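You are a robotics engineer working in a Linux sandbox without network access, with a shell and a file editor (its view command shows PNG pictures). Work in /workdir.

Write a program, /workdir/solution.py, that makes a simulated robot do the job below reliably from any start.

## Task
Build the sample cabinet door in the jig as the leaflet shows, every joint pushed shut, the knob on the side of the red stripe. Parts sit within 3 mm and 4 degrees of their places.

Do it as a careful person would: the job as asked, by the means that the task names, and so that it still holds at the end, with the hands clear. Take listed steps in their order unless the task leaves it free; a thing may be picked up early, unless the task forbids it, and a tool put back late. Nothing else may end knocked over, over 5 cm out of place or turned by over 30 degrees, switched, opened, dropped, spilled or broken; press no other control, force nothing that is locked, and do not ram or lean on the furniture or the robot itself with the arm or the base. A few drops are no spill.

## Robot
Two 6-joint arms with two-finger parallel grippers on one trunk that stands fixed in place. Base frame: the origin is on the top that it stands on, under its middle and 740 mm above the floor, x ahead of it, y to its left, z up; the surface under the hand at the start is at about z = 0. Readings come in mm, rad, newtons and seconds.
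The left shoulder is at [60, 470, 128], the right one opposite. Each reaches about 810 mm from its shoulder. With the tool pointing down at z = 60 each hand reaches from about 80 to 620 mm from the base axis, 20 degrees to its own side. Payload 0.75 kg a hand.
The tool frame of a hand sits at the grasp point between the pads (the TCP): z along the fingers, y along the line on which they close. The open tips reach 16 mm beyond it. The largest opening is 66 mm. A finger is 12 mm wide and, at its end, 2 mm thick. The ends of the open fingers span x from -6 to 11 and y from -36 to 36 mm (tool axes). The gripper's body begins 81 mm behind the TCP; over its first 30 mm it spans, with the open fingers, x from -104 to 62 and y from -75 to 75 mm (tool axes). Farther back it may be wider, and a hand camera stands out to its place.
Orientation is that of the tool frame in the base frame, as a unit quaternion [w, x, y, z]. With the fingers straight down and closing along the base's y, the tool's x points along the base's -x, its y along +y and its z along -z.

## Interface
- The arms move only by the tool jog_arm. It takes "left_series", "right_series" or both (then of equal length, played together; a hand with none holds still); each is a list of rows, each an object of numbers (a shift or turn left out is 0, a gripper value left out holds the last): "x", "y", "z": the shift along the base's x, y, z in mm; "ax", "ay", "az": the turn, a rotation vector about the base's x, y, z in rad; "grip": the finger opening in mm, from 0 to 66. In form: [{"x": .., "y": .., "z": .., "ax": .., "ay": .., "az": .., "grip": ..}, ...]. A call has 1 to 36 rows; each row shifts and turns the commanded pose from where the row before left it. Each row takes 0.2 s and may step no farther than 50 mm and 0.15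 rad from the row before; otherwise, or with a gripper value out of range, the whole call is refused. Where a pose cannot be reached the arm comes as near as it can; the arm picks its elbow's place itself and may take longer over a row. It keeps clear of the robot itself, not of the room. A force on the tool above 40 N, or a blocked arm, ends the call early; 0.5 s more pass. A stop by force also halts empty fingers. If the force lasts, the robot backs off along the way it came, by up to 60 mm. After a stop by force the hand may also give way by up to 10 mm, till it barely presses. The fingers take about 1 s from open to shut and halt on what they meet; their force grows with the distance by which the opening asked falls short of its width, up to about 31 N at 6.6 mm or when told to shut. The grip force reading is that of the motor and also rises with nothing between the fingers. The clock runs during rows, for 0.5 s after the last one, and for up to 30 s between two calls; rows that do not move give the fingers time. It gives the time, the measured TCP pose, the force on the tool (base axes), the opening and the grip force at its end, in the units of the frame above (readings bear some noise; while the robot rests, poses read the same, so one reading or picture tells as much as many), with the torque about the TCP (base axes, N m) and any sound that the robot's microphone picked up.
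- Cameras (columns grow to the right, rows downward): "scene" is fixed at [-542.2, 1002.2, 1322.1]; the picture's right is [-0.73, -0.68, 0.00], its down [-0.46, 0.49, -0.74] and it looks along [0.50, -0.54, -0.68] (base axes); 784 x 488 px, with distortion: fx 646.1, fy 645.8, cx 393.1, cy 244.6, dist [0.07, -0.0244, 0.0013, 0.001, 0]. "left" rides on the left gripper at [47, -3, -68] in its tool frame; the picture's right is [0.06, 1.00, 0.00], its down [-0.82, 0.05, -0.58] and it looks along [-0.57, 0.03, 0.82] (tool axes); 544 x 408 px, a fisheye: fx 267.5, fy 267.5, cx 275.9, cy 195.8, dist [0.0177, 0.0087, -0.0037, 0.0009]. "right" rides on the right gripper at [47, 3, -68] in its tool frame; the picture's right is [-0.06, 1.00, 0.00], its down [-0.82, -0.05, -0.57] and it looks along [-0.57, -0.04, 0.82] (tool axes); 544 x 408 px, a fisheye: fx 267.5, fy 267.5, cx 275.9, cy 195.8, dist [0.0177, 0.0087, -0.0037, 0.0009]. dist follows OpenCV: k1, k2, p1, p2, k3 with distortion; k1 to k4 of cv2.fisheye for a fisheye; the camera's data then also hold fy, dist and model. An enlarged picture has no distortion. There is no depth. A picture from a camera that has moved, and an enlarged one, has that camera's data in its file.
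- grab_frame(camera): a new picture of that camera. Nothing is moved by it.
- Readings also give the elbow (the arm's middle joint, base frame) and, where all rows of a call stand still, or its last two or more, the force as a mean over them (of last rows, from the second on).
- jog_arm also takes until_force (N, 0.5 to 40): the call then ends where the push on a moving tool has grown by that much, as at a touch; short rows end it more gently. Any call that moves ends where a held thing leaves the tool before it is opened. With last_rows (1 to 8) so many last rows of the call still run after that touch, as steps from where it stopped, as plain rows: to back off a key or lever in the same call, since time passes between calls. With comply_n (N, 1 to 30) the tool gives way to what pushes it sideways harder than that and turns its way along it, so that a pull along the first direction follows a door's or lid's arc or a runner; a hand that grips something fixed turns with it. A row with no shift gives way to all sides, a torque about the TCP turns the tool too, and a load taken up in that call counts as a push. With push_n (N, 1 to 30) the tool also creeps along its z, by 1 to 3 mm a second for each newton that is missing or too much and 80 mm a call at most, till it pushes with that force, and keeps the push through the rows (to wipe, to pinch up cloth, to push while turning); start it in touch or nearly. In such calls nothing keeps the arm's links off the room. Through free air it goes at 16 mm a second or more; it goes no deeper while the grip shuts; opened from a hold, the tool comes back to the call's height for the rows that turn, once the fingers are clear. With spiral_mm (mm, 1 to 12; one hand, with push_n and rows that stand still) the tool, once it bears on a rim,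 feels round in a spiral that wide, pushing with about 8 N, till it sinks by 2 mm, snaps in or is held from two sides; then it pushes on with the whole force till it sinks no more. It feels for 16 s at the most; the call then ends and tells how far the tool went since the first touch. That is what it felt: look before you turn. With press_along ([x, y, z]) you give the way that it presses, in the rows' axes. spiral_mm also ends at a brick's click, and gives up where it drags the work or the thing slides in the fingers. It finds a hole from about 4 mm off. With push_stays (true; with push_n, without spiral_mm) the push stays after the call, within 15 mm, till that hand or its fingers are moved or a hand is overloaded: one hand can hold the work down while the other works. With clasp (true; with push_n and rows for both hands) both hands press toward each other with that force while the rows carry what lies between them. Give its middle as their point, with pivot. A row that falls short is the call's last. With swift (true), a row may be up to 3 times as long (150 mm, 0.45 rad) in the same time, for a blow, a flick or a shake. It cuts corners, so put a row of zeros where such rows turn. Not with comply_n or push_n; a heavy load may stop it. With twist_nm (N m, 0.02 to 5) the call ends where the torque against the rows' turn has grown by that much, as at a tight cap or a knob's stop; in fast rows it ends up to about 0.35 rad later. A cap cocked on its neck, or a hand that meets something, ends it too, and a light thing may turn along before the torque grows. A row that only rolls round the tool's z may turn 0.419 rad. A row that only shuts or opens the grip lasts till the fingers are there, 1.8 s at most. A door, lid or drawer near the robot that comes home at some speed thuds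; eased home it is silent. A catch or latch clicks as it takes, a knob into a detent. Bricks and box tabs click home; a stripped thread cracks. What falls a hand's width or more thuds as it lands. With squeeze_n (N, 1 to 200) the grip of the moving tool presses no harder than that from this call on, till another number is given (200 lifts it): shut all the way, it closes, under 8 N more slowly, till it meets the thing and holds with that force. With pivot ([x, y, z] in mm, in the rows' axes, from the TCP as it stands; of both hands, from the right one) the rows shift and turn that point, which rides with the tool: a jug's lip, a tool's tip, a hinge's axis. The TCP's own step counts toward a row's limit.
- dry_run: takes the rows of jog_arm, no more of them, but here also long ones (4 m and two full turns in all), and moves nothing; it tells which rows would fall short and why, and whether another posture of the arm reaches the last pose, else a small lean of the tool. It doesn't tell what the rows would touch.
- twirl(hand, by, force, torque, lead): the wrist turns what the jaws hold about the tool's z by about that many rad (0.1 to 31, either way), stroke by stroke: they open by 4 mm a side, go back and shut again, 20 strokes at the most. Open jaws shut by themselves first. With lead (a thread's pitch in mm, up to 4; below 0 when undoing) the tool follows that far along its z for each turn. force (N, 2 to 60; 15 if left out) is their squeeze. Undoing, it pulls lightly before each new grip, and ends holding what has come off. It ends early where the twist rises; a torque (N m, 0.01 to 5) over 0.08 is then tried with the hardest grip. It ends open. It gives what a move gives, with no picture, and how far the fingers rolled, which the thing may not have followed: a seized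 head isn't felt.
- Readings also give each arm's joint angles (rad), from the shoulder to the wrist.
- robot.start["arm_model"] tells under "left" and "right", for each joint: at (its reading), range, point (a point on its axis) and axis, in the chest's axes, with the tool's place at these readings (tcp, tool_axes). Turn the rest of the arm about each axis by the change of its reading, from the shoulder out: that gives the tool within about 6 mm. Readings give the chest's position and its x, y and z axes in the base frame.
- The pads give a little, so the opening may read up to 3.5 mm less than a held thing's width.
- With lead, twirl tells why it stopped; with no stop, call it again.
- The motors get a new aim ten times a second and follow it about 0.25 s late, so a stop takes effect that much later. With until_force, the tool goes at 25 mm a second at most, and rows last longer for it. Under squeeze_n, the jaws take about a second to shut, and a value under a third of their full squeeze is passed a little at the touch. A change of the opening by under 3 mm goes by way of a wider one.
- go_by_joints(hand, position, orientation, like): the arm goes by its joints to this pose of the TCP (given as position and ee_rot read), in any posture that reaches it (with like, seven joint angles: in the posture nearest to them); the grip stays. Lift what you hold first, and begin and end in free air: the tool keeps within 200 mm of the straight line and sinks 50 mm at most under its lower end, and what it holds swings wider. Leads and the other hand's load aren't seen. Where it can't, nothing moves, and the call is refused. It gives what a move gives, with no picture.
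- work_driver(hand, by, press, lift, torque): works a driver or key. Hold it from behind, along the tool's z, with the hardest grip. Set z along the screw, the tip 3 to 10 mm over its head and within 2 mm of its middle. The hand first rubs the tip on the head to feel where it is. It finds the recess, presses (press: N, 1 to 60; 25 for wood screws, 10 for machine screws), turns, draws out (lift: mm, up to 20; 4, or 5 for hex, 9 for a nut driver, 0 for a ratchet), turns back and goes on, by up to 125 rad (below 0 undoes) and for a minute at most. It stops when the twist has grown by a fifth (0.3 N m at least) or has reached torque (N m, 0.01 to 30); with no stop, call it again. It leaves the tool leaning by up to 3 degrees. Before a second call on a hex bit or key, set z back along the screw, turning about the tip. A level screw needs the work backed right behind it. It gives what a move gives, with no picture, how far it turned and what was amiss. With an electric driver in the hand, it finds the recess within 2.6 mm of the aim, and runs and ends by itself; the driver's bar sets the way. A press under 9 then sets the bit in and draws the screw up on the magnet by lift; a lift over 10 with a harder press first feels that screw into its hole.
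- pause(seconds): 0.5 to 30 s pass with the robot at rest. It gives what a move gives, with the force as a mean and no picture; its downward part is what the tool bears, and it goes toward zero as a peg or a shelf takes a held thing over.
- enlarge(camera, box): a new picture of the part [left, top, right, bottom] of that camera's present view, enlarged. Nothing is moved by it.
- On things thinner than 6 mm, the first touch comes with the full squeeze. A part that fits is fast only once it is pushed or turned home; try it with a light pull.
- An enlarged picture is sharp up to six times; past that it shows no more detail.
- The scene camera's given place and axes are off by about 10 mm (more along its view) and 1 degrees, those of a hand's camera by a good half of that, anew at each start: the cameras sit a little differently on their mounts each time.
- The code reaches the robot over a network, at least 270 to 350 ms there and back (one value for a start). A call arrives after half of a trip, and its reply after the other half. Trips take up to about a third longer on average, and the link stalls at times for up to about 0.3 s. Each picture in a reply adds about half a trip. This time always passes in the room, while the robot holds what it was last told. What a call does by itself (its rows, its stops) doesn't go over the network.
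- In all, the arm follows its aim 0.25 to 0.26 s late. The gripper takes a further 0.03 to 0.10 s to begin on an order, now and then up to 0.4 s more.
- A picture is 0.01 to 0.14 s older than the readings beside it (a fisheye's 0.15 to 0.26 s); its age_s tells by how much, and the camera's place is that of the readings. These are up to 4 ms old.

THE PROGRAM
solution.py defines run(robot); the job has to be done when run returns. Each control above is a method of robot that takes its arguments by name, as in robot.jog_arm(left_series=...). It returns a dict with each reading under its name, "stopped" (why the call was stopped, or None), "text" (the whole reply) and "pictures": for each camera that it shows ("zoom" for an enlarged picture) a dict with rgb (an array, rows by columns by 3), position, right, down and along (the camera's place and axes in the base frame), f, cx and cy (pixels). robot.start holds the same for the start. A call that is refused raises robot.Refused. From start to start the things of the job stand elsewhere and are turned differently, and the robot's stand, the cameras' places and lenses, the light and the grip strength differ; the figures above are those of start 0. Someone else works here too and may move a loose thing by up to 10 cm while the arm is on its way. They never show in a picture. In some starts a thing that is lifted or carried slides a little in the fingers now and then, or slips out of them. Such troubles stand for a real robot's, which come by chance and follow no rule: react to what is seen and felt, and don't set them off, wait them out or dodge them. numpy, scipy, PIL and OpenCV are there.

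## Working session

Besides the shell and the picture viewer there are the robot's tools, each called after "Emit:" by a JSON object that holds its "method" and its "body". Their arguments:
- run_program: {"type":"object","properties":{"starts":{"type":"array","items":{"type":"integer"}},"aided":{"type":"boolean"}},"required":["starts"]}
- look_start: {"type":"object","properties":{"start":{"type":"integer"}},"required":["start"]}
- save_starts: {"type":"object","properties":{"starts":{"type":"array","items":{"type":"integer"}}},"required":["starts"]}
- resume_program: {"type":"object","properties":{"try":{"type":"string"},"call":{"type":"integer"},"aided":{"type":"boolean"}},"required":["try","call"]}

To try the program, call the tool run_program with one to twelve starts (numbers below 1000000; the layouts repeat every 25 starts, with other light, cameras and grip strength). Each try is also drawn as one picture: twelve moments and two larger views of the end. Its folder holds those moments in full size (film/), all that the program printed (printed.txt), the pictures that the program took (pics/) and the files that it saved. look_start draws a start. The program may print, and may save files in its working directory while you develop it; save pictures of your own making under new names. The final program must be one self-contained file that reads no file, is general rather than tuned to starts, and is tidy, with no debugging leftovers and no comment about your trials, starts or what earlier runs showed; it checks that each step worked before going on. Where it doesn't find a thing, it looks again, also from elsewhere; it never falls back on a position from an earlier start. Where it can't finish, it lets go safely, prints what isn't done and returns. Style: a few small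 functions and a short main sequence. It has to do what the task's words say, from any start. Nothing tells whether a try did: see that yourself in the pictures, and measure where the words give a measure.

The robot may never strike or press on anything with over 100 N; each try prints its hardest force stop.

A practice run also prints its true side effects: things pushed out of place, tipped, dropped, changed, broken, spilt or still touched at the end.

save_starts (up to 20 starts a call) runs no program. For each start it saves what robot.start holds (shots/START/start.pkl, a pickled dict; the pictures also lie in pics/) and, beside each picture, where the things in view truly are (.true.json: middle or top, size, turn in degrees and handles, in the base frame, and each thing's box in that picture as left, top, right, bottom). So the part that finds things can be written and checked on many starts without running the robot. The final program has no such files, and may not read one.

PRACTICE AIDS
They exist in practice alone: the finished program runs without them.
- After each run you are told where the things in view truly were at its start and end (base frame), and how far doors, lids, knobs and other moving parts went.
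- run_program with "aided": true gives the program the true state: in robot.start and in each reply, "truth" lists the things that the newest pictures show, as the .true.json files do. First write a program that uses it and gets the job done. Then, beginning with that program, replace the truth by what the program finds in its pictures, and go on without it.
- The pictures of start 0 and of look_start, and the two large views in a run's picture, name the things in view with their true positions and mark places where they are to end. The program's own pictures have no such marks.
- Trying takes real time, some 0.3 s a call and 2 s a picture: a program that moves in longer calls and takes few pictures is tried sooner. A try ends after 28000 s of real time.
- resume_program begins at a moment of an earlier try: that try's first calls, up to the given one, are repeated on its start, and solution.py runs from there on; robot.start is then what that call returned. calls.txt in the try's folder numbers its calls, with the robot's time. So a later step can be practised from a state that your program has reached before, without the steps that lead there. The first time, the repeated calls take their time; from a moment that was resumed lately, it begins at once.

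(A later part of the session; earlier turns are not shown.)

```bash
cd /workdir && wc -l src/*.py dev/*.py && ls runs
```

```text
   79 src/a_geom.py
   57 src/b_kin.py
  130 src/c_shapes.py
  130 src/d_arm.py
  168 src/e_view.py
   51 src/f_calib.py
  149 src/g_find.py
  129 src/h_cell.py
  136 src/i_survey.py
  105 src/j_plan.py
  172 src/k_skills.py
   33 dev/harn.py
   28 dev/kin.py
   87 dev/lib.py
   28 dev/lines.py
   30 dev/mv0.py
  138 dev/off0.py
   12 dev/p1.py
   26 dev/p2.py
   22 dev/p3.py
   35 dev/p4.py
   52 dev/p5.py
    1 dev/p6.py
   10 dev/show.py
   88 dev/vis0.py
 1896 total
003_start10
004_start2
005_start2
006_start2
006_start27
007_start2
008_start25
009_start50
009_start51
009_start52
009_start53
009_start54
009_start55
009_start56
009_start57
009_start58
009_start59
009_start60
009_start61
010_start62
010_start63
010_start64
010_start66
010_start68
010_start69
010_start70
010_start71
010_start72
010_start73
010_start74
011_start13
011_start22
011_start9
```

```bash
cd /workdir && cat src/a_geom.py src/b_kin.py src/c_shapes.py src/d_arm.py
```

```text
"""Builds the sample cabinet door in its jig with two arms.

The hand cameras survey the table, which also calibrates the arms. Each part is then
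picked up, passed between the hands where reach or grip demands it, lined up over its
joint by fitting its edges in both hand cameras, pushed home and checked.
Lengths are in mm, angles in rad, poses are 4 x 4 matrices in the base frame.
"""
import functools
import itertools
from collections import namedtuple

import cv2
import numpy as np
from numpy.linalg import inv, norm
from scipy.ndimage import gaussian_filter1d
from scipy.optimize import least_squares
from scipy.spatial import ConvexHull
from scipy.spatial.transform import Rotation

X, Y, Z = range(3)
PI = np.pi
RANDOM = np.random.default_rng(0)


class Failed(Exception):
    """A step did not work."""


# ---------------------------------------------------------------- poses

def shift(x=0.0, y=0.0, z=0.0):
    """Pose, or array of poses, of a pure shift."""
    T = np.zeros(np.broadcast(x, y, z).shape + (4, 4)) + np.eye(4)
    T[..., X, 3], T[..., Y, 3], T[..., Z, 3] = x, y, z
    return T


def turn(axis, angle):
    """Pose, or array of poses, of a turn about a coordinate axis."""
    T = np.zeros(np.shape(angle) + (4, 4)) + np.eye(4)
    i, j = (axis + 1) % 3, (axis + 2) % 3
    T[..., i, i] = T[..., j, j] = np.cos(angle)
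    T[..., j, i] = np.sin(angle)
    T[..., i, j] = -T[..., j, i]
    return T


def to_pose(vector):
    """Pose from a shift and a rotation vector."""
    T = shift(*vector[:3])
    T[:3, :3] = cv2.Rodrigues(np.array(vector[3:], float))[0]
    return T


def step_between(A, B):
    """Shift and rotation vector, in base axes, that lead from pose A to pose B."""
    return np.r_[B[:3, 3] - A[:3, 3], Rotation.from_matrix(B[:3, :3] @ A[:3, :3].T).as_rotvec()]


def stepped(T, step):
    """Pose T after a shift and a turn in base axes."""
    return shift(*(T[:3, 3] + step[:3])) @ to_pose(np.r_[0, 0, 0, step[3:]]) @ shift(*-T[:3, 3]) @ T


def carry(T, points):
    """Points given in a pose, or in each of an array of poses, seen from outside."""
    if T.ndim == 2:
        return np.asarray(points) @ T[:3, :3].T + T[:3, 3]
    return np.asarray(points) @ np.swapaxes(T[..., :3, :3], -1, -2) + T[..., None, :3, 3]


def grid(*axes):
    """One flat array for each axis, together holding all combinations."""
    return [a.ravel() for a in np.meshgrid(*axes, indexing="ij")]


def unit(v):
    return v / norm(v, axis=-1, keepdims=True)


# ---------------------------------------------------------------- arm geometry

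SIDES = {"left": 1, "right": -1}
SHOULDER = np.array([60.0, 470.0, 128.0])
UPPER_ARM, ELBOW_OFFSET, FOREARM, WRIST_TO_TCP = 300.0, 59.55, 300.0, 199.7
JOINT_SIGNS = {"left": np.array([-1, 1, 1, -1, 1, -1]), "right": np.ones(6)}
JOINT_LOW = np.array([-2.6, -1.5, 0.35, -2.4, 0.25, -2.95])
JOINT_HIGH = np.array([2.6, 1.15, 2.7, 2.4, 2.1, 2.95])
JOINT_PLAY = np.array([2.2, 14.0, 4.5, 3.3, 1.8, 1.2]) / 1000


def shoulder(side):
    return SHOULDER * [1, SIDES[side], 1]


def arm_links(side, q):
    """Poses of upper arm, forearm and tool for joint angles q."""
    q = np.moveaxis(q, -1, 0)
    upper = shift(*shoulder(side)) @ turn(Z, q[0]) @ turn(Y, q[1])
    fore = upper @ shift(ELBOW_OFFSET, 0, UPPER_ARM) @ turn(Y, q[2])
    wrist = fore @ shift(z=FOREARM) @ turn(Z, q[3]) @ turn(Y, q[4]) @ turn(Z, q[5])
    return upper, fore, wrist @ shift(z=WRIST_TO_TCP)


def forward(side, q):
    return arm_links(side, q)[2]


def inverse(side, T):
    """Joint angles for tool poses, elbow up; out of reach the elbow angle is out of range."""
    w = T[..., :3, 3] - WRIST_TO_TCP * T[..., :3, Z] - shoulder(side)
    upper, lean = np.hypot(ELBOW_OFFSET, UPPER_ARM), np.arctan2(ELBOW_OFFSET, UPPER_ARM)
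    cosine = ((w * w).sum(-1) - upper ** 2 - FOREARM ** 2) / (2 * upper * FOREARM)
    bend = np.arccos(np.clip(cosine, -1, 1))
    waist = np.arctan2(w[..., Y], w[..., X])
    lift = (np.arctan2(np.hypot(w[..., X], w[..., Y]), w[..., Z]) - lean
            - np.arctan2(FOREARM * np.sin(bend), upper + FOREARM * np.cos(bend)))
    M = turn(Y, -lift - bend - lean) @ turn(Z, -waist) @ T
    return np.stack([waist, lift, bend + lean, np.arctan2(M[..., Y, Z], M[..., X, Z]),
                     np.arccos(np.clip(M[..., Z, Z], -1, 1)),
                     np.arctan2(M[..., Z, Y], -M[..., Z, X])], -1)


def joint_margin(q):
    """How far joint angles are inside the working range."""
    return np.minimum(q - JOINT_LOW, JOINT_HIGH - q).min(-1)


def read_joints(side, reply):
    """Joint angles of a reply, sharpened by its finer reading of the tool's position."""
    q = np.delete(reply[side + "_joint angles"], 2) * JOINT_SIGNS[side]
    place = forward(side, q)[:3, 3]
    J = (forward(side, q + 1e-4 * np.eye(6))[:, :3, 3] - place).T / 1e-4
    miss = np.array(reply[side + "_position"]) - place
    return q + J.T @ np.linalg.solve(J @ J.T + 200 ** 2 * np.eye(3), miss)



# ---------------------------------------------------------------- shapes

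def box(x, y, z):
    """Corners of a box; a single number stands for a span about zero."""
    return np.transpose(grid(*[(-a, a) if np.isscalar(a) else a for a in (x, y, z)])).astype(float)


def prism(half_length, outline):
    """Corners of a bar along x with the given y-z outline."""
    return np.array([[x, y, z] for x in (-half_length, half_length) for y, z in outline], float)


def mirrored(solid, axis):
    return [solid, solid * (1 - 2 * np.eye(3)[axis])]


class Shape:
    """A union of convex solids: their face planes, and short pieces of all edges."""

    def __init__(self, *solids):
        hulls = [ConvexHull(corners) for corners in solids]
        self.planes = np.array([np.resize(np.unique(h.equations.round(5) + 0.0, axis=0), (7, 4))
                                for h in hulls])
        self.solids, self.corners = solids, np.vstack(solids)
        self.edges = np.vstack([pieces for hull in hulls for pieces in self.creases(hull)])
        low, high = self.corners.min(0), self.corners.max(0)
        spots = grid(*[np.linspace(a + min(9, (b - a) / 2), b - min(9, (b - a) / 2), 1 + int((b - a) / 24))
                       for a, b in zip(low, high)])
        self.balls = np.column_stack(spots + [np.full(len(spots[0]), 12.0)])

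    def creases(self, hull):
        """Middles and half spans of the pieces of one solid's edges that the union has too."""
        for i, k in np.ndindex(hull.neighbors.shape):
            j = hull.neighbors[i, k]
            m, n = hull.equations[[i, j], :3]
            if j > i and m @ n < 0.999:
                a, b = hull.points[np.delete(hull.simplices[i], k)]
                count = int(np.ceil(1.7 * norm(b - a) ** 0.5))
                middles = a + (np.arange(count)[:, None] + 0.5) / count * (b - a)
                u, v = unit(m + n) / 20, unit(m - n) / 20
                buried = sum(distance(self.planes, middles + d) < 0 for d in (u, -u, v, -v))
                pieces = np.stack([middles, np.tile((b - a) / count / 2, (count, 1))], 1)
                yield pieces[(distance(self.planes, middles + u) > 0) == (buried < 2)]


def distance(planes, points):
    """Least distance of points from convex solids; negative inside."""
    heights = np.tensordot(planes[..., :3], points, (-1, -1)).T + planes[..., 3].T
    return heights.max(-2).min(-1).T


def hidden(planes, eye, points):
    """Whether a convex solid lies between the eye and each point."""
    start = (planes[..., :3] @ eye + planes[..., 3] + 0.03)[..., None]
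    rate = planes[..., :3] @ (points - eye).T + 1e-9
    enter = np.where(rate < 0, -start / rate, 0).max(1)
    leave = np.where(rate > 0, -start / rate, 1).min(1)
    return (np.maximum(enter, 0) < np.minimum(leave, 1)).any(0)


class Body:
    """A thing with a shape and a pose."""

    def __init__(self, name, shape, pose):
        self.name, self.shape, self.pose = name, shape, pose

    @property
    def planes(self):
        return self.shape.planes @ inv(self.pose)

    @property
    def corners(self):
        return carry(self.pose, self.shape.corners)


# Parts are described as they stand in the door: x along the stiles, y through the door, z up.
GROOVE = 3.4
STILE_SOLIDS = [box(150, 9.5, (-20, 12)), *mirrored(box(150, (GROOVE, 9.5), (12, 20)), Y),
                *mirrored(box((142, 150), GROOVE, (12, 20)), X)]
STILE = Shape(box(150, 9.5, 20))
PLAIN_STILE = Shape(*STILE_SOLIDS)
KNOB_STILE = Shape(*[solid * [1, 1, -1] for solid in STILE_SOLIDS],
                   box((116, 124), (-22.5, -9.5), 4), box((109, 131), (-28.5, -22.5), 11))
RAIL = Shape(box(20, 9.5, 60), box(12, 3, 76))
PANEL = Shape(box(52, 3, 66.5))
JIG = Shape(box(166, 40, (0, 8.5)), *mirrored(box((150.5, 166), 9.6, (8.5, 28.3)), X),
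            *mirrored(prism(166, [(9.6, 8.5), (26.3, 8.5), (26.3, 32.3), (12.1, 32.3), (9.6, 28.3)]), Y))
RAIL_HOLDER = Shape(box(110, 45, (0, 23)))
PANEL_HOLDER = Shape(box(68, 80, (0, 25)))
LEAFLET = Shape(prism(210, [(-99, 0), (54, 265), (97, 0)]))
FINGER_SOLIDS = [np.vstack([box((-0.5, 9.7), (0, 1.2), [15.65]), box((-14.1, 16.9), (3.8, 18.7), [-22])]),
                 np.vstack([box((-14.1, 16.9), (3.8, 18.7), [-22]), box((-28, 29), (7.6, 60), [-60])])]
FINGERS = [Shape(*[solid * [1, sign, 1] for solid in FINGER_SOLIDS]) for sign in (1, -1)]
ROOM = Body("room", Shape(box(2000, 2000, (-100, 0)), box((720, 900), 2000, 2000)), np.eye(4))
UNSEEN = Shape(box((130, 720), (-2000, 0), (0, 140)), box((-100, 130), (-2000, 0), (0, 60)),
               carry(turn(Z, -PI / 2), prism(1000, [(450, 0), (600, 290), (720, 290), (720, 0)])) - [0, 1000, 0])

# Balls (x, y, z, radius) that fill the robot.
FINGER_BALLS = np.array([
    [1.6, 1.2, 13.5, 2.2], [7.6, 1.2, 13.5, 2.2], [0, 3.4, 6, 3.8], [7.8, 3.4, 6, 3.8], [-1.5, 6.4, -4, 5.6],
    [7.8, 6.4, -4, 5.6], [-4, 10.5, -17, 8], [8, 10.5, -17, 8], [-7, 18, -35, 14], [6, 18, -35, 14],
    [0, 27, -60, 22]])
HAND_BALLS = np.array([[0, y, -98, 26] for y in (-55, -20, 20, 55)] + [
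    [50, 0, -79, 21], [40, 0, -110, 26], [-72, 0, -108, 34], [0, 0, -135, 42], [0, 0, -170, 42]])
FOREARM_BALLS = np.array([[0, 0, z, 42] for z in (0, 60, 120, 180, 240, 300)])
UPPER_ARM_BALLS = np.array([[0, 0, z, 48] for z in (150, 225, 300)])
STAND_BALLS = np.array([[0, 0, z, 45 if z < 80 else 24] for z in range(20, 700, 30)]
                       + [[60, y, z, 72] for y in (-470, 470) for z in (30, 110, 190)])


def carry_balls(T, balls):
    middles = carry(T, balls[:, :3])
    return np.concatenate([middles, np.broadcast_to(balls[:, 3:], middles.shape[:-1] + (1,))], -1)


def hand_balls(opening):
    finger = FINGER_BALLS + [0, opening / 2, 0, 0]
    return np.vstack([finger, finger * [1, -1, 1, 1], HAND_BALLS])


def gap_to_solids(balls, planes):
    return (distance(planes, balls[..., :3]) - balls[..., 3]).min(-1)


def gap_to_balls(balls, others):
    a, b = balls[..., :3], others[..., :3]
    squares = (a * a).sum(-1)[..., None] + (b * b).sum(-1)[..., None, :] - 2 * a @ np.swapaxes(b, -1, -2)
    return (np.sqrt(abs(squares)) - balls[..., 3:] - others[..., None, :, 3]).min((-1, -2))


# ---------------------------------------------------------------- one arm

ROW_KEYS = ("x", "y", "z", "ax", "ay", "az")
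ROW_LIMIT = np.array([49.0, 0.148])


def picture_pose(picture):
    T = shift(*picture["position"])
    T[:3, :3] = Rotation.from_matrix(np.transpose([picture[k] for k in ("right", "down", "along")])).as_matrix()
    return T


def row_steps(poses):
    """The steps along a chain of poses, and their sizes as shares of the longest row."""
    steps = np.array([step_between(a, b) for a, b in zip(poses, poses[1:])])
    return steps, (norm(steps.reshape(-1, 2, 3), axis=2) / ROW_LIMIT).max(1)


class Arm:
    """One arm: its readings, its calibration and what it holds."""

    def __init__(self, robot, side):
        self.robot, self.side, self.other = robot, side, None
        self.error = np.zeros(15)       # joint offsets, shift of the base, offset of the fingers
        self.sag = np.zeros(6)          # lead of each joint's command at the middle of its play
        self.load = self.grasp = None   # the part held, and the tool's pose in that part
        self.read(robot.start)
        self.aim = self.q
        self.lens = robot.start["pictures"][side]
        self.mount = inv(forward(side, self.q)) @ picture_pose(self.lens)
        self.eye = self.mount           # the camera's true pose, seen from the fingers

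    def read(self, reply):
        self.q, self.opening = read_joints(self.side, reply), reply[self.side + "_opening"]
        if self.load:
            self.load.pose = self.tool() @ inv(self.grasp)

    def tool(self, q=None):
        """True pose of the fingers' frame at joint readings q."""
        q = self.q if q is None else q
        return shift(*self.error[6:9]) @ forward(self.side, q + self.error[:6]) @ to_pose(self.error[9:])

    def solve(self, T):
        """Joint readings at which the fingers' frame truly has pose T."""
        T = shift(*-self.error[6:9]) @ T @ inv(to_pose(self.error[9:]))
        return inverse(self.side, T) - self.error[:6]

    def fingers(self):
        return [Body("finger", shape, self.tool() @ shift(y=sign * self.opening / 2))
                for sign, shape in zip((1, -1), FINGERS)]

    def links(self, q):
        upper, fore, _ = arm_links(self.side, q)
        return np.concatenate([carry_balls(upper, UPPER_ARM_BALLS), carry_balls(fore, FOREARM_BALLS)], -2)

    def balls(self, q=None, opening=None):
        """Balls that fill the arm and its hand."""
        q, hand = self.q if q is None else q, hand_balls(self.opening if opening is None else opening)
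        return np.concatenate([self.links(q), carry_balls(self.tool(q), hand)], -2)

    def load_balls(self, q):
        return carry_balls(self.tool(q) @ inv(self.grasp), self.load.shape.balls)

    def hold(self, part):
        """From now on the part rides with the tool, as it stands now."""
        self.load, self.grasp = part, inv(part.pose) @ self.tool()

    def jog(self, rows, **options):
        reply = self.robot.jog_arm(**{self.side + "_series": rows}, **options)
        self.other.read(reply)
        self.read(reply)
        return reply

    def grip(self, opening):
        self.jog([{"grip": float(opening)}, {}])

    def follow(self, path, **options):
        """Run through joint angles, one a row, leading each joint by its play. Returns why it stopped."""
        aims, last = [self.aim], self.q
        for q in path:
            lead = aims[-1] - last + 30 * (q - last)
            aims.append(q + np.clip(lead, self.sag - JOINT_PLAY, self.sag + JOINT_PLAY))
            last = q
        rows = []
        for step, size in zip(*row_steps(forward(self.side, np.array(aims)))):
            rows += [dict(zip(ROW_KEYS, map(float, step / (1 + int(size)))))] * (1 + int(size))
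        for first in range(0, len(rows), 36):
            stopped = self.jog(rows[first:first + 36], **options)["stopped"]
            if stopped:
                break
        self.aim = self.q + self.sag if stopped else aims[-1]
        return stopped

    def settle(self, q):
        """One small correcting move to joint angles q, after learning how the joints sag."""
        lead = self.aim - self.q
        self.sag = np.clip(self.sag, lead - JOINT_PLAY, lead + JOINT_PLAY)
        self.follow([q])

    def sweep(self, waypoints):
        """Go through joint angles on straight legs that begin and end gently."""
        path, self.sag = [], np.zeros(6)
        for a, b in zip([self.q] + waypoints, waypoints):
            size = 8 * row_steps(forward(self.side, np.linspace(a, b, 9)))[1].max()
            t = np.linspace(0, 1, 3 + int(size / 0.68))[1:, None]
            path += list(a + (b - a) * t * t * (3 - 2 * t))
        return self.follow(path)

    def slide(self, T, row=12.0, **options):
        """Take the tool to pose T in a straight line, `row` mm a row. Returns why it stopped."""
        start = self.tool()
        step = step_between(start, T)
        count = 1 + int(max(norm(step[:3]), 300 * norm(step[3:])) / row)
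        path = self.solve(np.array([stepped(start, step * (k + 1) / count) for k in range(count)]))
        if joint_margin(path).min() < -0.2:
            raise Failed("the %s hand cannot reach that far" % self.side)
        return self.follow(path, **options)

    def reach(self, T, within=0.6, row=12.0):
        """Slide to pose T and correct till the pads are that near to it."""
        stopped = self.slide(T, row)
        if stopped:
            raise Failed("the %s hand was stopped: %s" % (self.side, stopped))
        for _ in range(4):
            miss = step_between(self.tool(), T)
            if norm(miss * [1, 1, 0.4, 80, 80, 80]) < within:
                break
            self.settle(self.solve(T))
```

```bash
cd /workdir && cat src/e_view.py src/f_calib.py src/g_find.py
```

```text
# ---------------------------------------------------------------- pictures

class View:
    """An enlarged picture of a hand camera, with the robot masked out."""

    def __init__(self, arm, picture):
        self.arm, self.rgb = arm, picture["rgb"]
        self.f, self.middle = picture["f"], np.array([picture["cx"], picture["cy"]])
        self.q = inverse(arm.side, picture_pose(picture) @ inv(arm.mount))
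        self.pose = arm.tool(self.q) @ arm.eye
        height, width = self.rgb.shape[:2]
        rays = self.rays(np.mgrid[2:width:4, 2:height:4].T)
        balls = np.vstack([arm.links(arm.q)[:-2], arm.other.balls(), STAND_BALLS])
        middles, radii = carry(inv(self.pose), balls[:, :3]), balls[:, 3]
        free = (rays @ middles.T < np.sqrt(abs((middles ** 2).sum(1) - radii ** 2))).all(-1)
        self.free = np.pad(cv2.resize(np.uint8(free) * 255, (width, height))[4:-4, 4:-4], 4)
        self.bare = self.free
        self.free = self.without(arm.fingers() + arm.other.fingers(), 0.015)

    def rays(self, pixels):
        return unit(np.insert((pixels - self.middle) / self.f, Z, 1, axis=-1))

    def without(self, bodies, rim):
        """The mask with these bodies, and a rim of so many rad around them, cut out too."""
        mask = self.free.copy()
        for body in bodies:
            for solid in body.shape.solids:
                corners = carry(inv(self.pose) @ body.pose, solid)
                pixels = self.middle + self.f * corners[:, :2] / np.maximum(corners[:, 2:], 5)
                if corners[:, Z].max() > 5:
                    outline = cv2.convexHull(pixels.astype(np.int32))
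                    cv2.fillConvexPoly(mask, outline, 0)
                    cv2.polylines(mask, [outline], True, 0, 1 + int(2 * rim * self.f))
        return mask

    def project(self, points):
        local = carry(inv(self.pose), points)
        return self.middle + self.f * local[..., :2] / np.maximum(local[..., 2:], 1e-3)

    def shows(self, points):
        return sample(self.free, self.project(points)) == 255


def sample(image, pixels):
    """Image values at an array of pixel positions; zero outside."""
    flat = np.clip(pixels, -9, 9999).reshape(-1, 2).astype(np.float32)
    square = np.resize(flat, (len(flat) // 512 + 1, 512, 2))
    values = cv2.remap(image, square, None, cv2.INTER_LINEAR).reshape((-1,) + image.shape[2:])
    return values[:len(flat)].reshape(pixels.shape[:-1] + image.shape[2:])


# ---------------------------------------------------------------- fitting shapes to edges

# Views and bodies that may move together, by about sigma (3 shifts, 3 turns) in the pivot's axes.
Slack = namedtuple("Slack", "members pivot sigma")
STEPS = np.arange(-18, 19)


class Marks:
    """The pieces of a body's edges that a view shows, and the steps in colour across them."""

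    def __init__(self, view, body, solids):
        self.view, self.body = view, body
        middles, halves = np.moveaxis(body.shape.edges, 1, 0)
        ends = carry(body.pose, np.array([middles - 0.8 * halves, middles + 0.8 * halves]))
        keep = np.flatnonzero(view.shows(ends).all(0))
        for end in ends:
            keep = keep[~hidden(solids, view.pose[:3, 3], end[keep])]
        a, b = view.project(ends[:, keep])
        self.points, self.pixels, self.spans = ends.mean(0)[keep], (a + b) / 2, (b - a) / 2
        self.normals = unit(self.spans[:, ::-1] * [1, -1] + 1e-9)
        self.weights = np.minimum(norm(b - a, axis=1) / 8, 1)

    def rates(self, pivot):
        """Pixels by which each mark moves across its edge as the body moves in the pivot's axes."""
        moved = self.view.project(self.points[:, None] + pivot[:3, :3].T / 100) - self.pixels[:, None]
        rates = (moved * self.normals[:, None]).sum(-1) * 100
        return np.hstack([rates, np.cross(carry(inv(pivot), self.points), rates)])

    def profiles(self, stride):
        """Strength and place of the colour steps across each mark, in strides."""
        across = self.pixels[:, None] + stride * STEPS[:, None] * self.normals[:, None]
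        spots = across[:, :, None] + np.linspace(-1, 1, 7)[:, None] * self.spans[:, None, None]
        colours = np.sqrt(sample(self.view.rgb, spots).mean(2) / 255)
        slope = norm(gaussian_filter1d(colours, 0.8, axis=1, order=1), axis=2)
        before, after = np.roll(slope, 1, 1), np.roll(slope, -1, 1)
        peak = (slope > before) & (slope >= after) & (abs(STEPS) < 17) & (sample(self.view.free, across) == 255)
        place = STEPS + peak * 0.5 * (after - before) / np.maximum(2 * slope - before - after, 1e-9)
        return peak * np.clip((slope - 0.003) / 0.035, 0, 1) ** 1.3, place


def align(rates, weights, strength, place, done, tries):
    """The motion, in sigmas, that best lays marks on colour steps, from a number of random beginnings."""
    count, size = rates.shape
    moves = RANDOM.normal(0, 1, (tries, size)) * np.linspace(0, 1.3, tries)[:, None]
    products = (rates[:, :, None] * rates[:, None]).reshape(count, -1)
    for blur in (3.0, 2.0, 1.3, 0.9)[0 if tries > 1 else 1:]:
        near, moment = (gaussian_filter1d(a, blur, axis=1) * blur * 2.5 for a in (strength, strength * place))
        for _ in range(3):
            shifts = moves @ rates.T
            at = np.arange(count), np.clip(np.rint(shifts).astype(int) - STEPS[0], 0, len(STEPS) - 1)
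            support = near[at] / (near[at] + 0.25)
            trust = support * weights / (2 * blur ** 2)
            pull = (trust * (moment[at] / (near[at] + 1e-9) - shifts)) @ rates - done - moves
            stiffness = (trust @ products).reshape(-1, size, size) + np.eye(size)
            moves += np.linalg.solve(stiffness, pull[..., None])[..., 0]
    best = np.argmax(support @ weights - ((done + moves) ** 2).sum(1))
    return moves[best], support[best]


def give(slacks, move):
    for slack, part in zip(slacks, move.reshape(-1, 6)):
        motion = slack.pivot @ to_pose(part * slack.sigma) @ inv(slack.pivot)
        for member in slack.members:
            member.pose = motion @ member.pose


def converge(pairs, slacks, bodies, done):
    """Coarse to fine, move the slacks on from `done` till the edges match. Returns marks and a score."""
    used = np.concatenate([s.sigma for s in slacks]) > 0
    give(slacks, done)
    for share in (1, 0.3, 0.1, 0):
        found = [Marks(view, body, np.vstack([b.planes for b in {body, *bodies}])) for view, body in pairs]
        found = [marks for marks in found if len(marks.points) > 3]
        if not found:
            return [], -np.inf
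        columns = []
        for marks in found:
            rates = np.hstack([marks.rates(s.pivot) * s.sigma * ((marks.body in s.members) - (marks.view in s.members))
                               for s in slacks])[:, used]
            stride = np.clip(share * np.percentile(norm(rates, axis=1), 80) / 7, 1, 5)
            columns.append((rates / stride, marks.weights, *marks.profiles(stride)))
        move = np.zeros_like(done)
        move[used], support = align(*map(np.concatenate, zip(*columns)), done[used], 40 if share > 0.2 else 1)
        give(slacks, move)
        done = done + move
    for marks, part in zip(found, np.split(support, np.cumsum([len(m.points) for m in found]))):
        marks.support = part
    return found, sum((m.support - 0.3) @ m.weights for m in found) - done[used] @ done[used]


def fit(pairs, slacks, bodies=(), attempts=2):
    """Move the slacks so that in each (view, body) pair the body's edges lie on the picture's.

    `bodies` may hide edges. Returns the marks, each with the support that it found, and a score.
    """
    members = list({member for slack in slacks for member in slack.members})
    before, results = [member.pose for member in members], []
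    for attempt in range(attempts):
        found, score = converge(pairs, slacks, bodies, RANDOM.normal(0, min(attempt, 0.8), 6 * len(slacks)))
        results.append((found, score, [member.pose for member in members]))
        for member, pose in zip(members, before):
            member.pose = pose
    found, score, poses = max(results, key=lambda result: result[1])
    for member, pose in zip(members, poses):
        member.pose = pose
    return found, score


def loose(members, pivot, mm, rad):
    return Slack(members, pivot, np.r_[np.broadcast_to(mm, 3), np.broadcast_to(rad, 3)])


def agreement(found):
    """Share of the marks that lie on an edge of their picture."""
    return sum(m.support @ m.weights for m in found) / (sum(m.weights.sum() for m in found) + 3)


# ---------------------------------------------------------------- calibration

ARM_SIGMA = np.r_[0.03, 0.03, 0.03, 0.05, 0.05, 0.08, 5, 5, 3, 1, 1, 1, 0.005, 0.005, 0.005]


def features(view):
    """Rays to the distinctive spots of a picture, and their descriptions."""
    grey = np.sqrt(view.rgb.mean(2))
    grey = np.uint8(np.clip(grey / np.percentile(grey, 99), 0, 1) * 255)
    sift = cv2.SIFT_create(1200, contrastThreshold=0.01)
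    spots, looks = sift.detectAndCompute(grey, cv2.erode(view.free, np.ones((9, 9))))
    return view.rays(np.array([spot.pt for spot in spots])), np.sqrt(looks / looks.sum(1, keepdims=True))


def matches(views):
    """For each spot that two views share: the numbers of the views, and its ray in each."""
    numbers, rays = [], []
    for (i, (a, looks_a)), (j, (b, looks_b)) in itertools.combinations(enumerate(map(features, views)), 2):
        unlike = 1 - looks_a @ looks_b.T
        best, (least, second) = unlike.argmin(1), np.partition(unlike, 1)[:, :2].T
        for k in np.flatnonzero((least < 0.64 * second) & (unlike.argmin(0)[best] == np.arange(len(a)))):
            numbers.append((i, j))
            rays.append((a[k], b[best[k]]))
    return np.transpose(numbers), np.swapaxes(rays, 0, 1)


def calibrate(arms, views):
    """Find the arms' errors at which matched rays meet. Returns the points where they do."""
    numbers, rays = matches(views)

    def crossings(x):
        for arm, part in zip(arms, x.reshape(2, -1)):
            arm.error = part * ARM_SIGMA
        for view in views:
            view.pose = view.arm.tool(view.q) @ view.arm.eye
        poses = np.array([view.pose for view in views])[numbers]
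        (a, b), (here, there) = np.einsum("...ij,...j->...i", poses[..., :3, :3], rays), poses[..., :3, 3]
        off_a, off_b, normal = np.cross(there - here, a), np.cross(there - here, b), np.cross(a, b)
        depth = (off_b * normal).sum(1) / (normal * normal).sum(1)
        return (off_a * b).sum(1) / norm(np.hstack([off_a, off_b]), axis=1), here + a * depth[:, None]

    x = np.zeros(2 * len(ARM_SIGMA))
    for scale in np.geomspace(0.06, 0.002, 20):
        miss = crossings(x)[0]
        J = np.transpose([crossings(x + d)[0] - miss for d in np.eye(len(x)) / 1000]) * 1000
        trust = 1 / (3 * scale ** 2 * (1 + (miss / scale) ** 2) ** 2)
        x = x - np.linalg.solve(J.T * trust @ J + np.eye(len(x)), J.T * trust @ miss + x)
    miss, points = crossings(x)
    return points[abs(miss) < 0.002]


# ---------------------------------------------------------------- finding things by colour

CELL = 4.0
PLAN_X, PLAN_Y = np.arange(-60, 700, CELL), np.arange(-560, 760, CELL)
WHITE, BROWN = 0, 1


def plan_points(height):
    return np.stack(np.meshgrid(PLAN_X, PLAN_Y, [height], indexing="ij"), -1)[:, :, 0]


def colours(view, pixels):
    """How white and how brown these pixels are, measured against the table top."""
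    table = plan_points(0)[20:-35:3, 10:-10:3]
    table = sample(view.rgb, view.project(table[view.shows(table)]))
    table = np.median(np.log(table + 3.0), 0)
    red, green, blue = np.moveaxis(np.log(sample(view.rgb, pixels) + 3.0) - table, -1, 0)
    white = np.clip((blue - red) / 0.35, -0.3, 1) * np.clip((blue + 0.5) / 0.4, 0, 1)
    brown = np.clip((red - green + 0.3 * np.minimum(blue - red, 0)) / 0.14, -0.2, 1)
    return white, brown


def plan(views, known, colour, height):
    """A map of one colour on a level plane, from all views, leaving out the known bodies."""
    points, total, count = plan_points(height), 0, 0.3
    for view in views:
        pixels = view.project(points)
        weight = sample(view.without(known, 0.005), pixels) / 255 * unit(view.pose[:3, 3] - points)[..., Z] ** 2
        total, count = total + weight * colours(view, pixels)[colour], count + weight
    return np.float32(total / count)


def rectangles(colour_map, length, width, near, radius, rim=12):
    """Yields (contrast, pose) of the places, best first, where the map shows a rectangle of that size."""
    reach = int((np.hypot(length, width) / 2 + 2 * rim) / CELL)
    u, v = np.mgrid[-reach:reach + 1, -reach:reach + 1] * CELL
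    yaws, scores = np.arange(0, PI, PI / 36), []
    for yaw in yaws:
        along = abs(u * np.cos(yaw) + v * np.sin(yaw)) - length / 2
        across = abs(v * np.cos(yaw) - u * np.sin(yaw)) - width / 2
        inside, ends, sides = (np.clip(0.5 - np.maximum(a, b) / CELL, 0, 1) for a, b in (
            (along, across), (abs(along - rim) - rim / 2, across), (along, abs(across - rim) - rim / 2)))
        kernel = inside / inside.sum() - 0.3 * ends / ends.sum() - 0.5 * sides / sides.sum()
        scores.append(cv2.filter2D(colour_map, -1, kernel, borderType=cv2.BORDER_CONSTANT))
    best, turns = np.max(scores, 0), np.argmax(scores, 0)
    spots = plan_points(0)[..., :2]
    best[norm(spots - near, axis=2) > radius] = -1
    while True:
        i, j = np.unravel_index(best.argmax(), best.shape)
        yield best[i, j], shift(PLAN_X[i], PLAN_Y[j]) @ turn(Z, yaws[turns[i, j]])
        best[norm(spots - spots[i, j], axis=2) < 25] = -1


# How each shape may lie: its pose on the table, and length, width and height of its top.
Rest = namedtuple("Rest", "pose length width heights")
RESTS = {
    STILE: [Rest(shift(z=9.5) @ turn(X, PI / 2), 300, 40, [19]), Rest(shift(z=20), 300, 19, [40])],
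    RAIL: [Rest(shift(z=9.5) @ turn(X, PI / 2) @ turn(Y, PI / 2), 120, 40, [19]),
           Rest(shift(z=20) @ turn(Y, PI / 2), 120, 19, [40])],
    PANEL: [Rest(shift(z=3) @ turn(X, PI / 2), 104, 133, [6]), Rest(shift(z=71.5), 104, 8, [32, 132])],
    JIG: [Rest(np.eye(4), 332, 70, [20])],
    RAIL_HOLDER: [Rest(np.eye(4), 220, 90, [23])]}
FIXTURES = (JIG, RAIL_HOLDER)
LEANS = [shift(z=4 + 70 * abs(tilt)) @ turn(Y, tilt) for tilt in (-0.33, -0.15, 0, 0.15, 0.33)] + [
    shift(z=6) @ turn(X, tilt) for tilt in (-0.35, 0.35)]


def refit(body, views, known, mm, rad, attempts=1):
    """Fit one body to the views. Returns the marks and a score."""
    slack = loose([body], shift(*body.pose[:3, 3]), mm, rad)
    return fit([(view, body) for view in views], [slack], known, attempts)


def find(shape, views, known, near, radius):
    """The body of this shape that the views show best beside the known ones, and how well it fits."""
    def places(rest, lift=0):
        colour = BROWN if shape in FIXTURES else WHITE
        colour_map = np.mean([plan(views, known, colour, height + lift) for height in rest.heights], 0)
        return rectangles(colour_map, rest.length, rest.width, near, radius)

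    def tried(pose, contrast, mm, rad):
        body = Body("thing", shape, pose)
        share = agreement(refit(body, views, known, mm, rad)[0])
        return contrast * share ** 3, share, body

    results = [tried(place @ rest.pose, contrast, [5, 5, 1], [0.01, 0.01, 0.05]) for rest in RESTS[shape]
               for contrast, place in itertools.islice(places(rest), 3)]
    best = max(results, key=lambda result: result[0])
    if shape not in FIXTURES and best[1] < 0.62:
        rest = RESTS[shape][0]
        contrast, place = next(places(rest, 8))
        middle = shift(*rest.pose[:3, 3])
        results += [tried(place @ middle @ lean @ inv(middle) @ rest.pose, 0.9 * contrast, 6, 0.1) for lean in LEANS]
    return max(results, key=lambda result: result[0])[:0:-1]


def tints(body, rows, facing, views, known):
    """Log colour of each row of points on a face of a body in each view, and weights for the views."""
    points, solids = carry(body.pose, rows), np.vstack([b.planes for b in {body, *known}])
    normal, logs, weights = body.pose[:3, :3] @ facing, [np.zeros((len(rows), 3))], [0.1]
    for view in views:
        eye = view.pose[:3, 3]
        way = eye - points.mean((0, 1))
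        clear = ~hidden(solids, eye, points.reshape(-1, 3) + normal).reshape(points.shape[:2])
        seen = (clear & view.shows(points)).all(0)
        if seen.any() and unit(way) @ normal > 0.25:
            logs.append(np.log(sample(view.rgb, view.project(points[:, seen])).mean(1) + 3))
            weights.append(seen.mean() * min(view.f * (way @ normal) / (way @ way), 2) ** 2)
    return np.array(logs), np.array(weights) / sum(weights)


def grooved(body, side, depth, half_length, views, known):
    """How much darker the middle of a narrow face is than its rims; `side` is the face's normal."""
    along = np.linspace(-half_length, half_length, 24)[:, None] * np.cross(side, [0, 1, 0])
    rows = np.array([along + np.multiply(side, depth) + [0, y, 0] for y in (-6.5, 0, 6.5)])
    logs, weights = tints(body, rows, side, views, known)
    return weights @ (logs.mean(2) @ [0.5, -1, 0.5])


def knobbed(body, views, known):
    """How much darker than a stile the place of the knob is."""
    spots = np.array([[[x, y, z] for x in np.linspace(114, 126, 4)] for y, z in ((-25.5, 0), (0, 0))])
    up = body.pose[Z, :3]
    logs, weights = tints(body, spots + np.array([[[11, 3, 11]], [[0, 9.5, 20]]]) * up, up, views, known)
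    return weights @ (logs.mean(2) @ [-1, 1])


def redness(jig, side, views, known):
    rows = np.array([[[x, 26.3 * side, z] for x in np.linspace(-120, 120, 24)] for z in (20, 24, 28)])
    logs, weights = tints(jig, rows, [0, side, 0], views, known)
    return weights @ (logs @ [1, -1, 0]).max(1)


def find_leaflet(points, views):
    """The slanted board on which most of the matched points lie."""
    points, best = points[(abs(points - [500, 0, 140]) < [250, 600, 125]).all(1)], []
    for yaw in -PI / 2 + np.arange(-0.5, 0.5, 0.01):
        along, deep, high = carry(turn(Z, -yaw), points).T
        foot = deep - high * 153 / 265
        near = abs(foot[::10, None] - foot) < 4
        on = near[near.sum(1).argmax()]
        if on.sum() > len(best):
            best = along[on]
            pose = turn(Z, yaw) @ shift(np.percentile(best, [1, 99]).mean(), np.median(foot[on]) + 99)
    leaflet = Body("leaflet", LEAFLET, pose)
    refit(leaflet, views, [], [2, 20, 0], [0, 0, 0.01], 3)
    return leaflet
```

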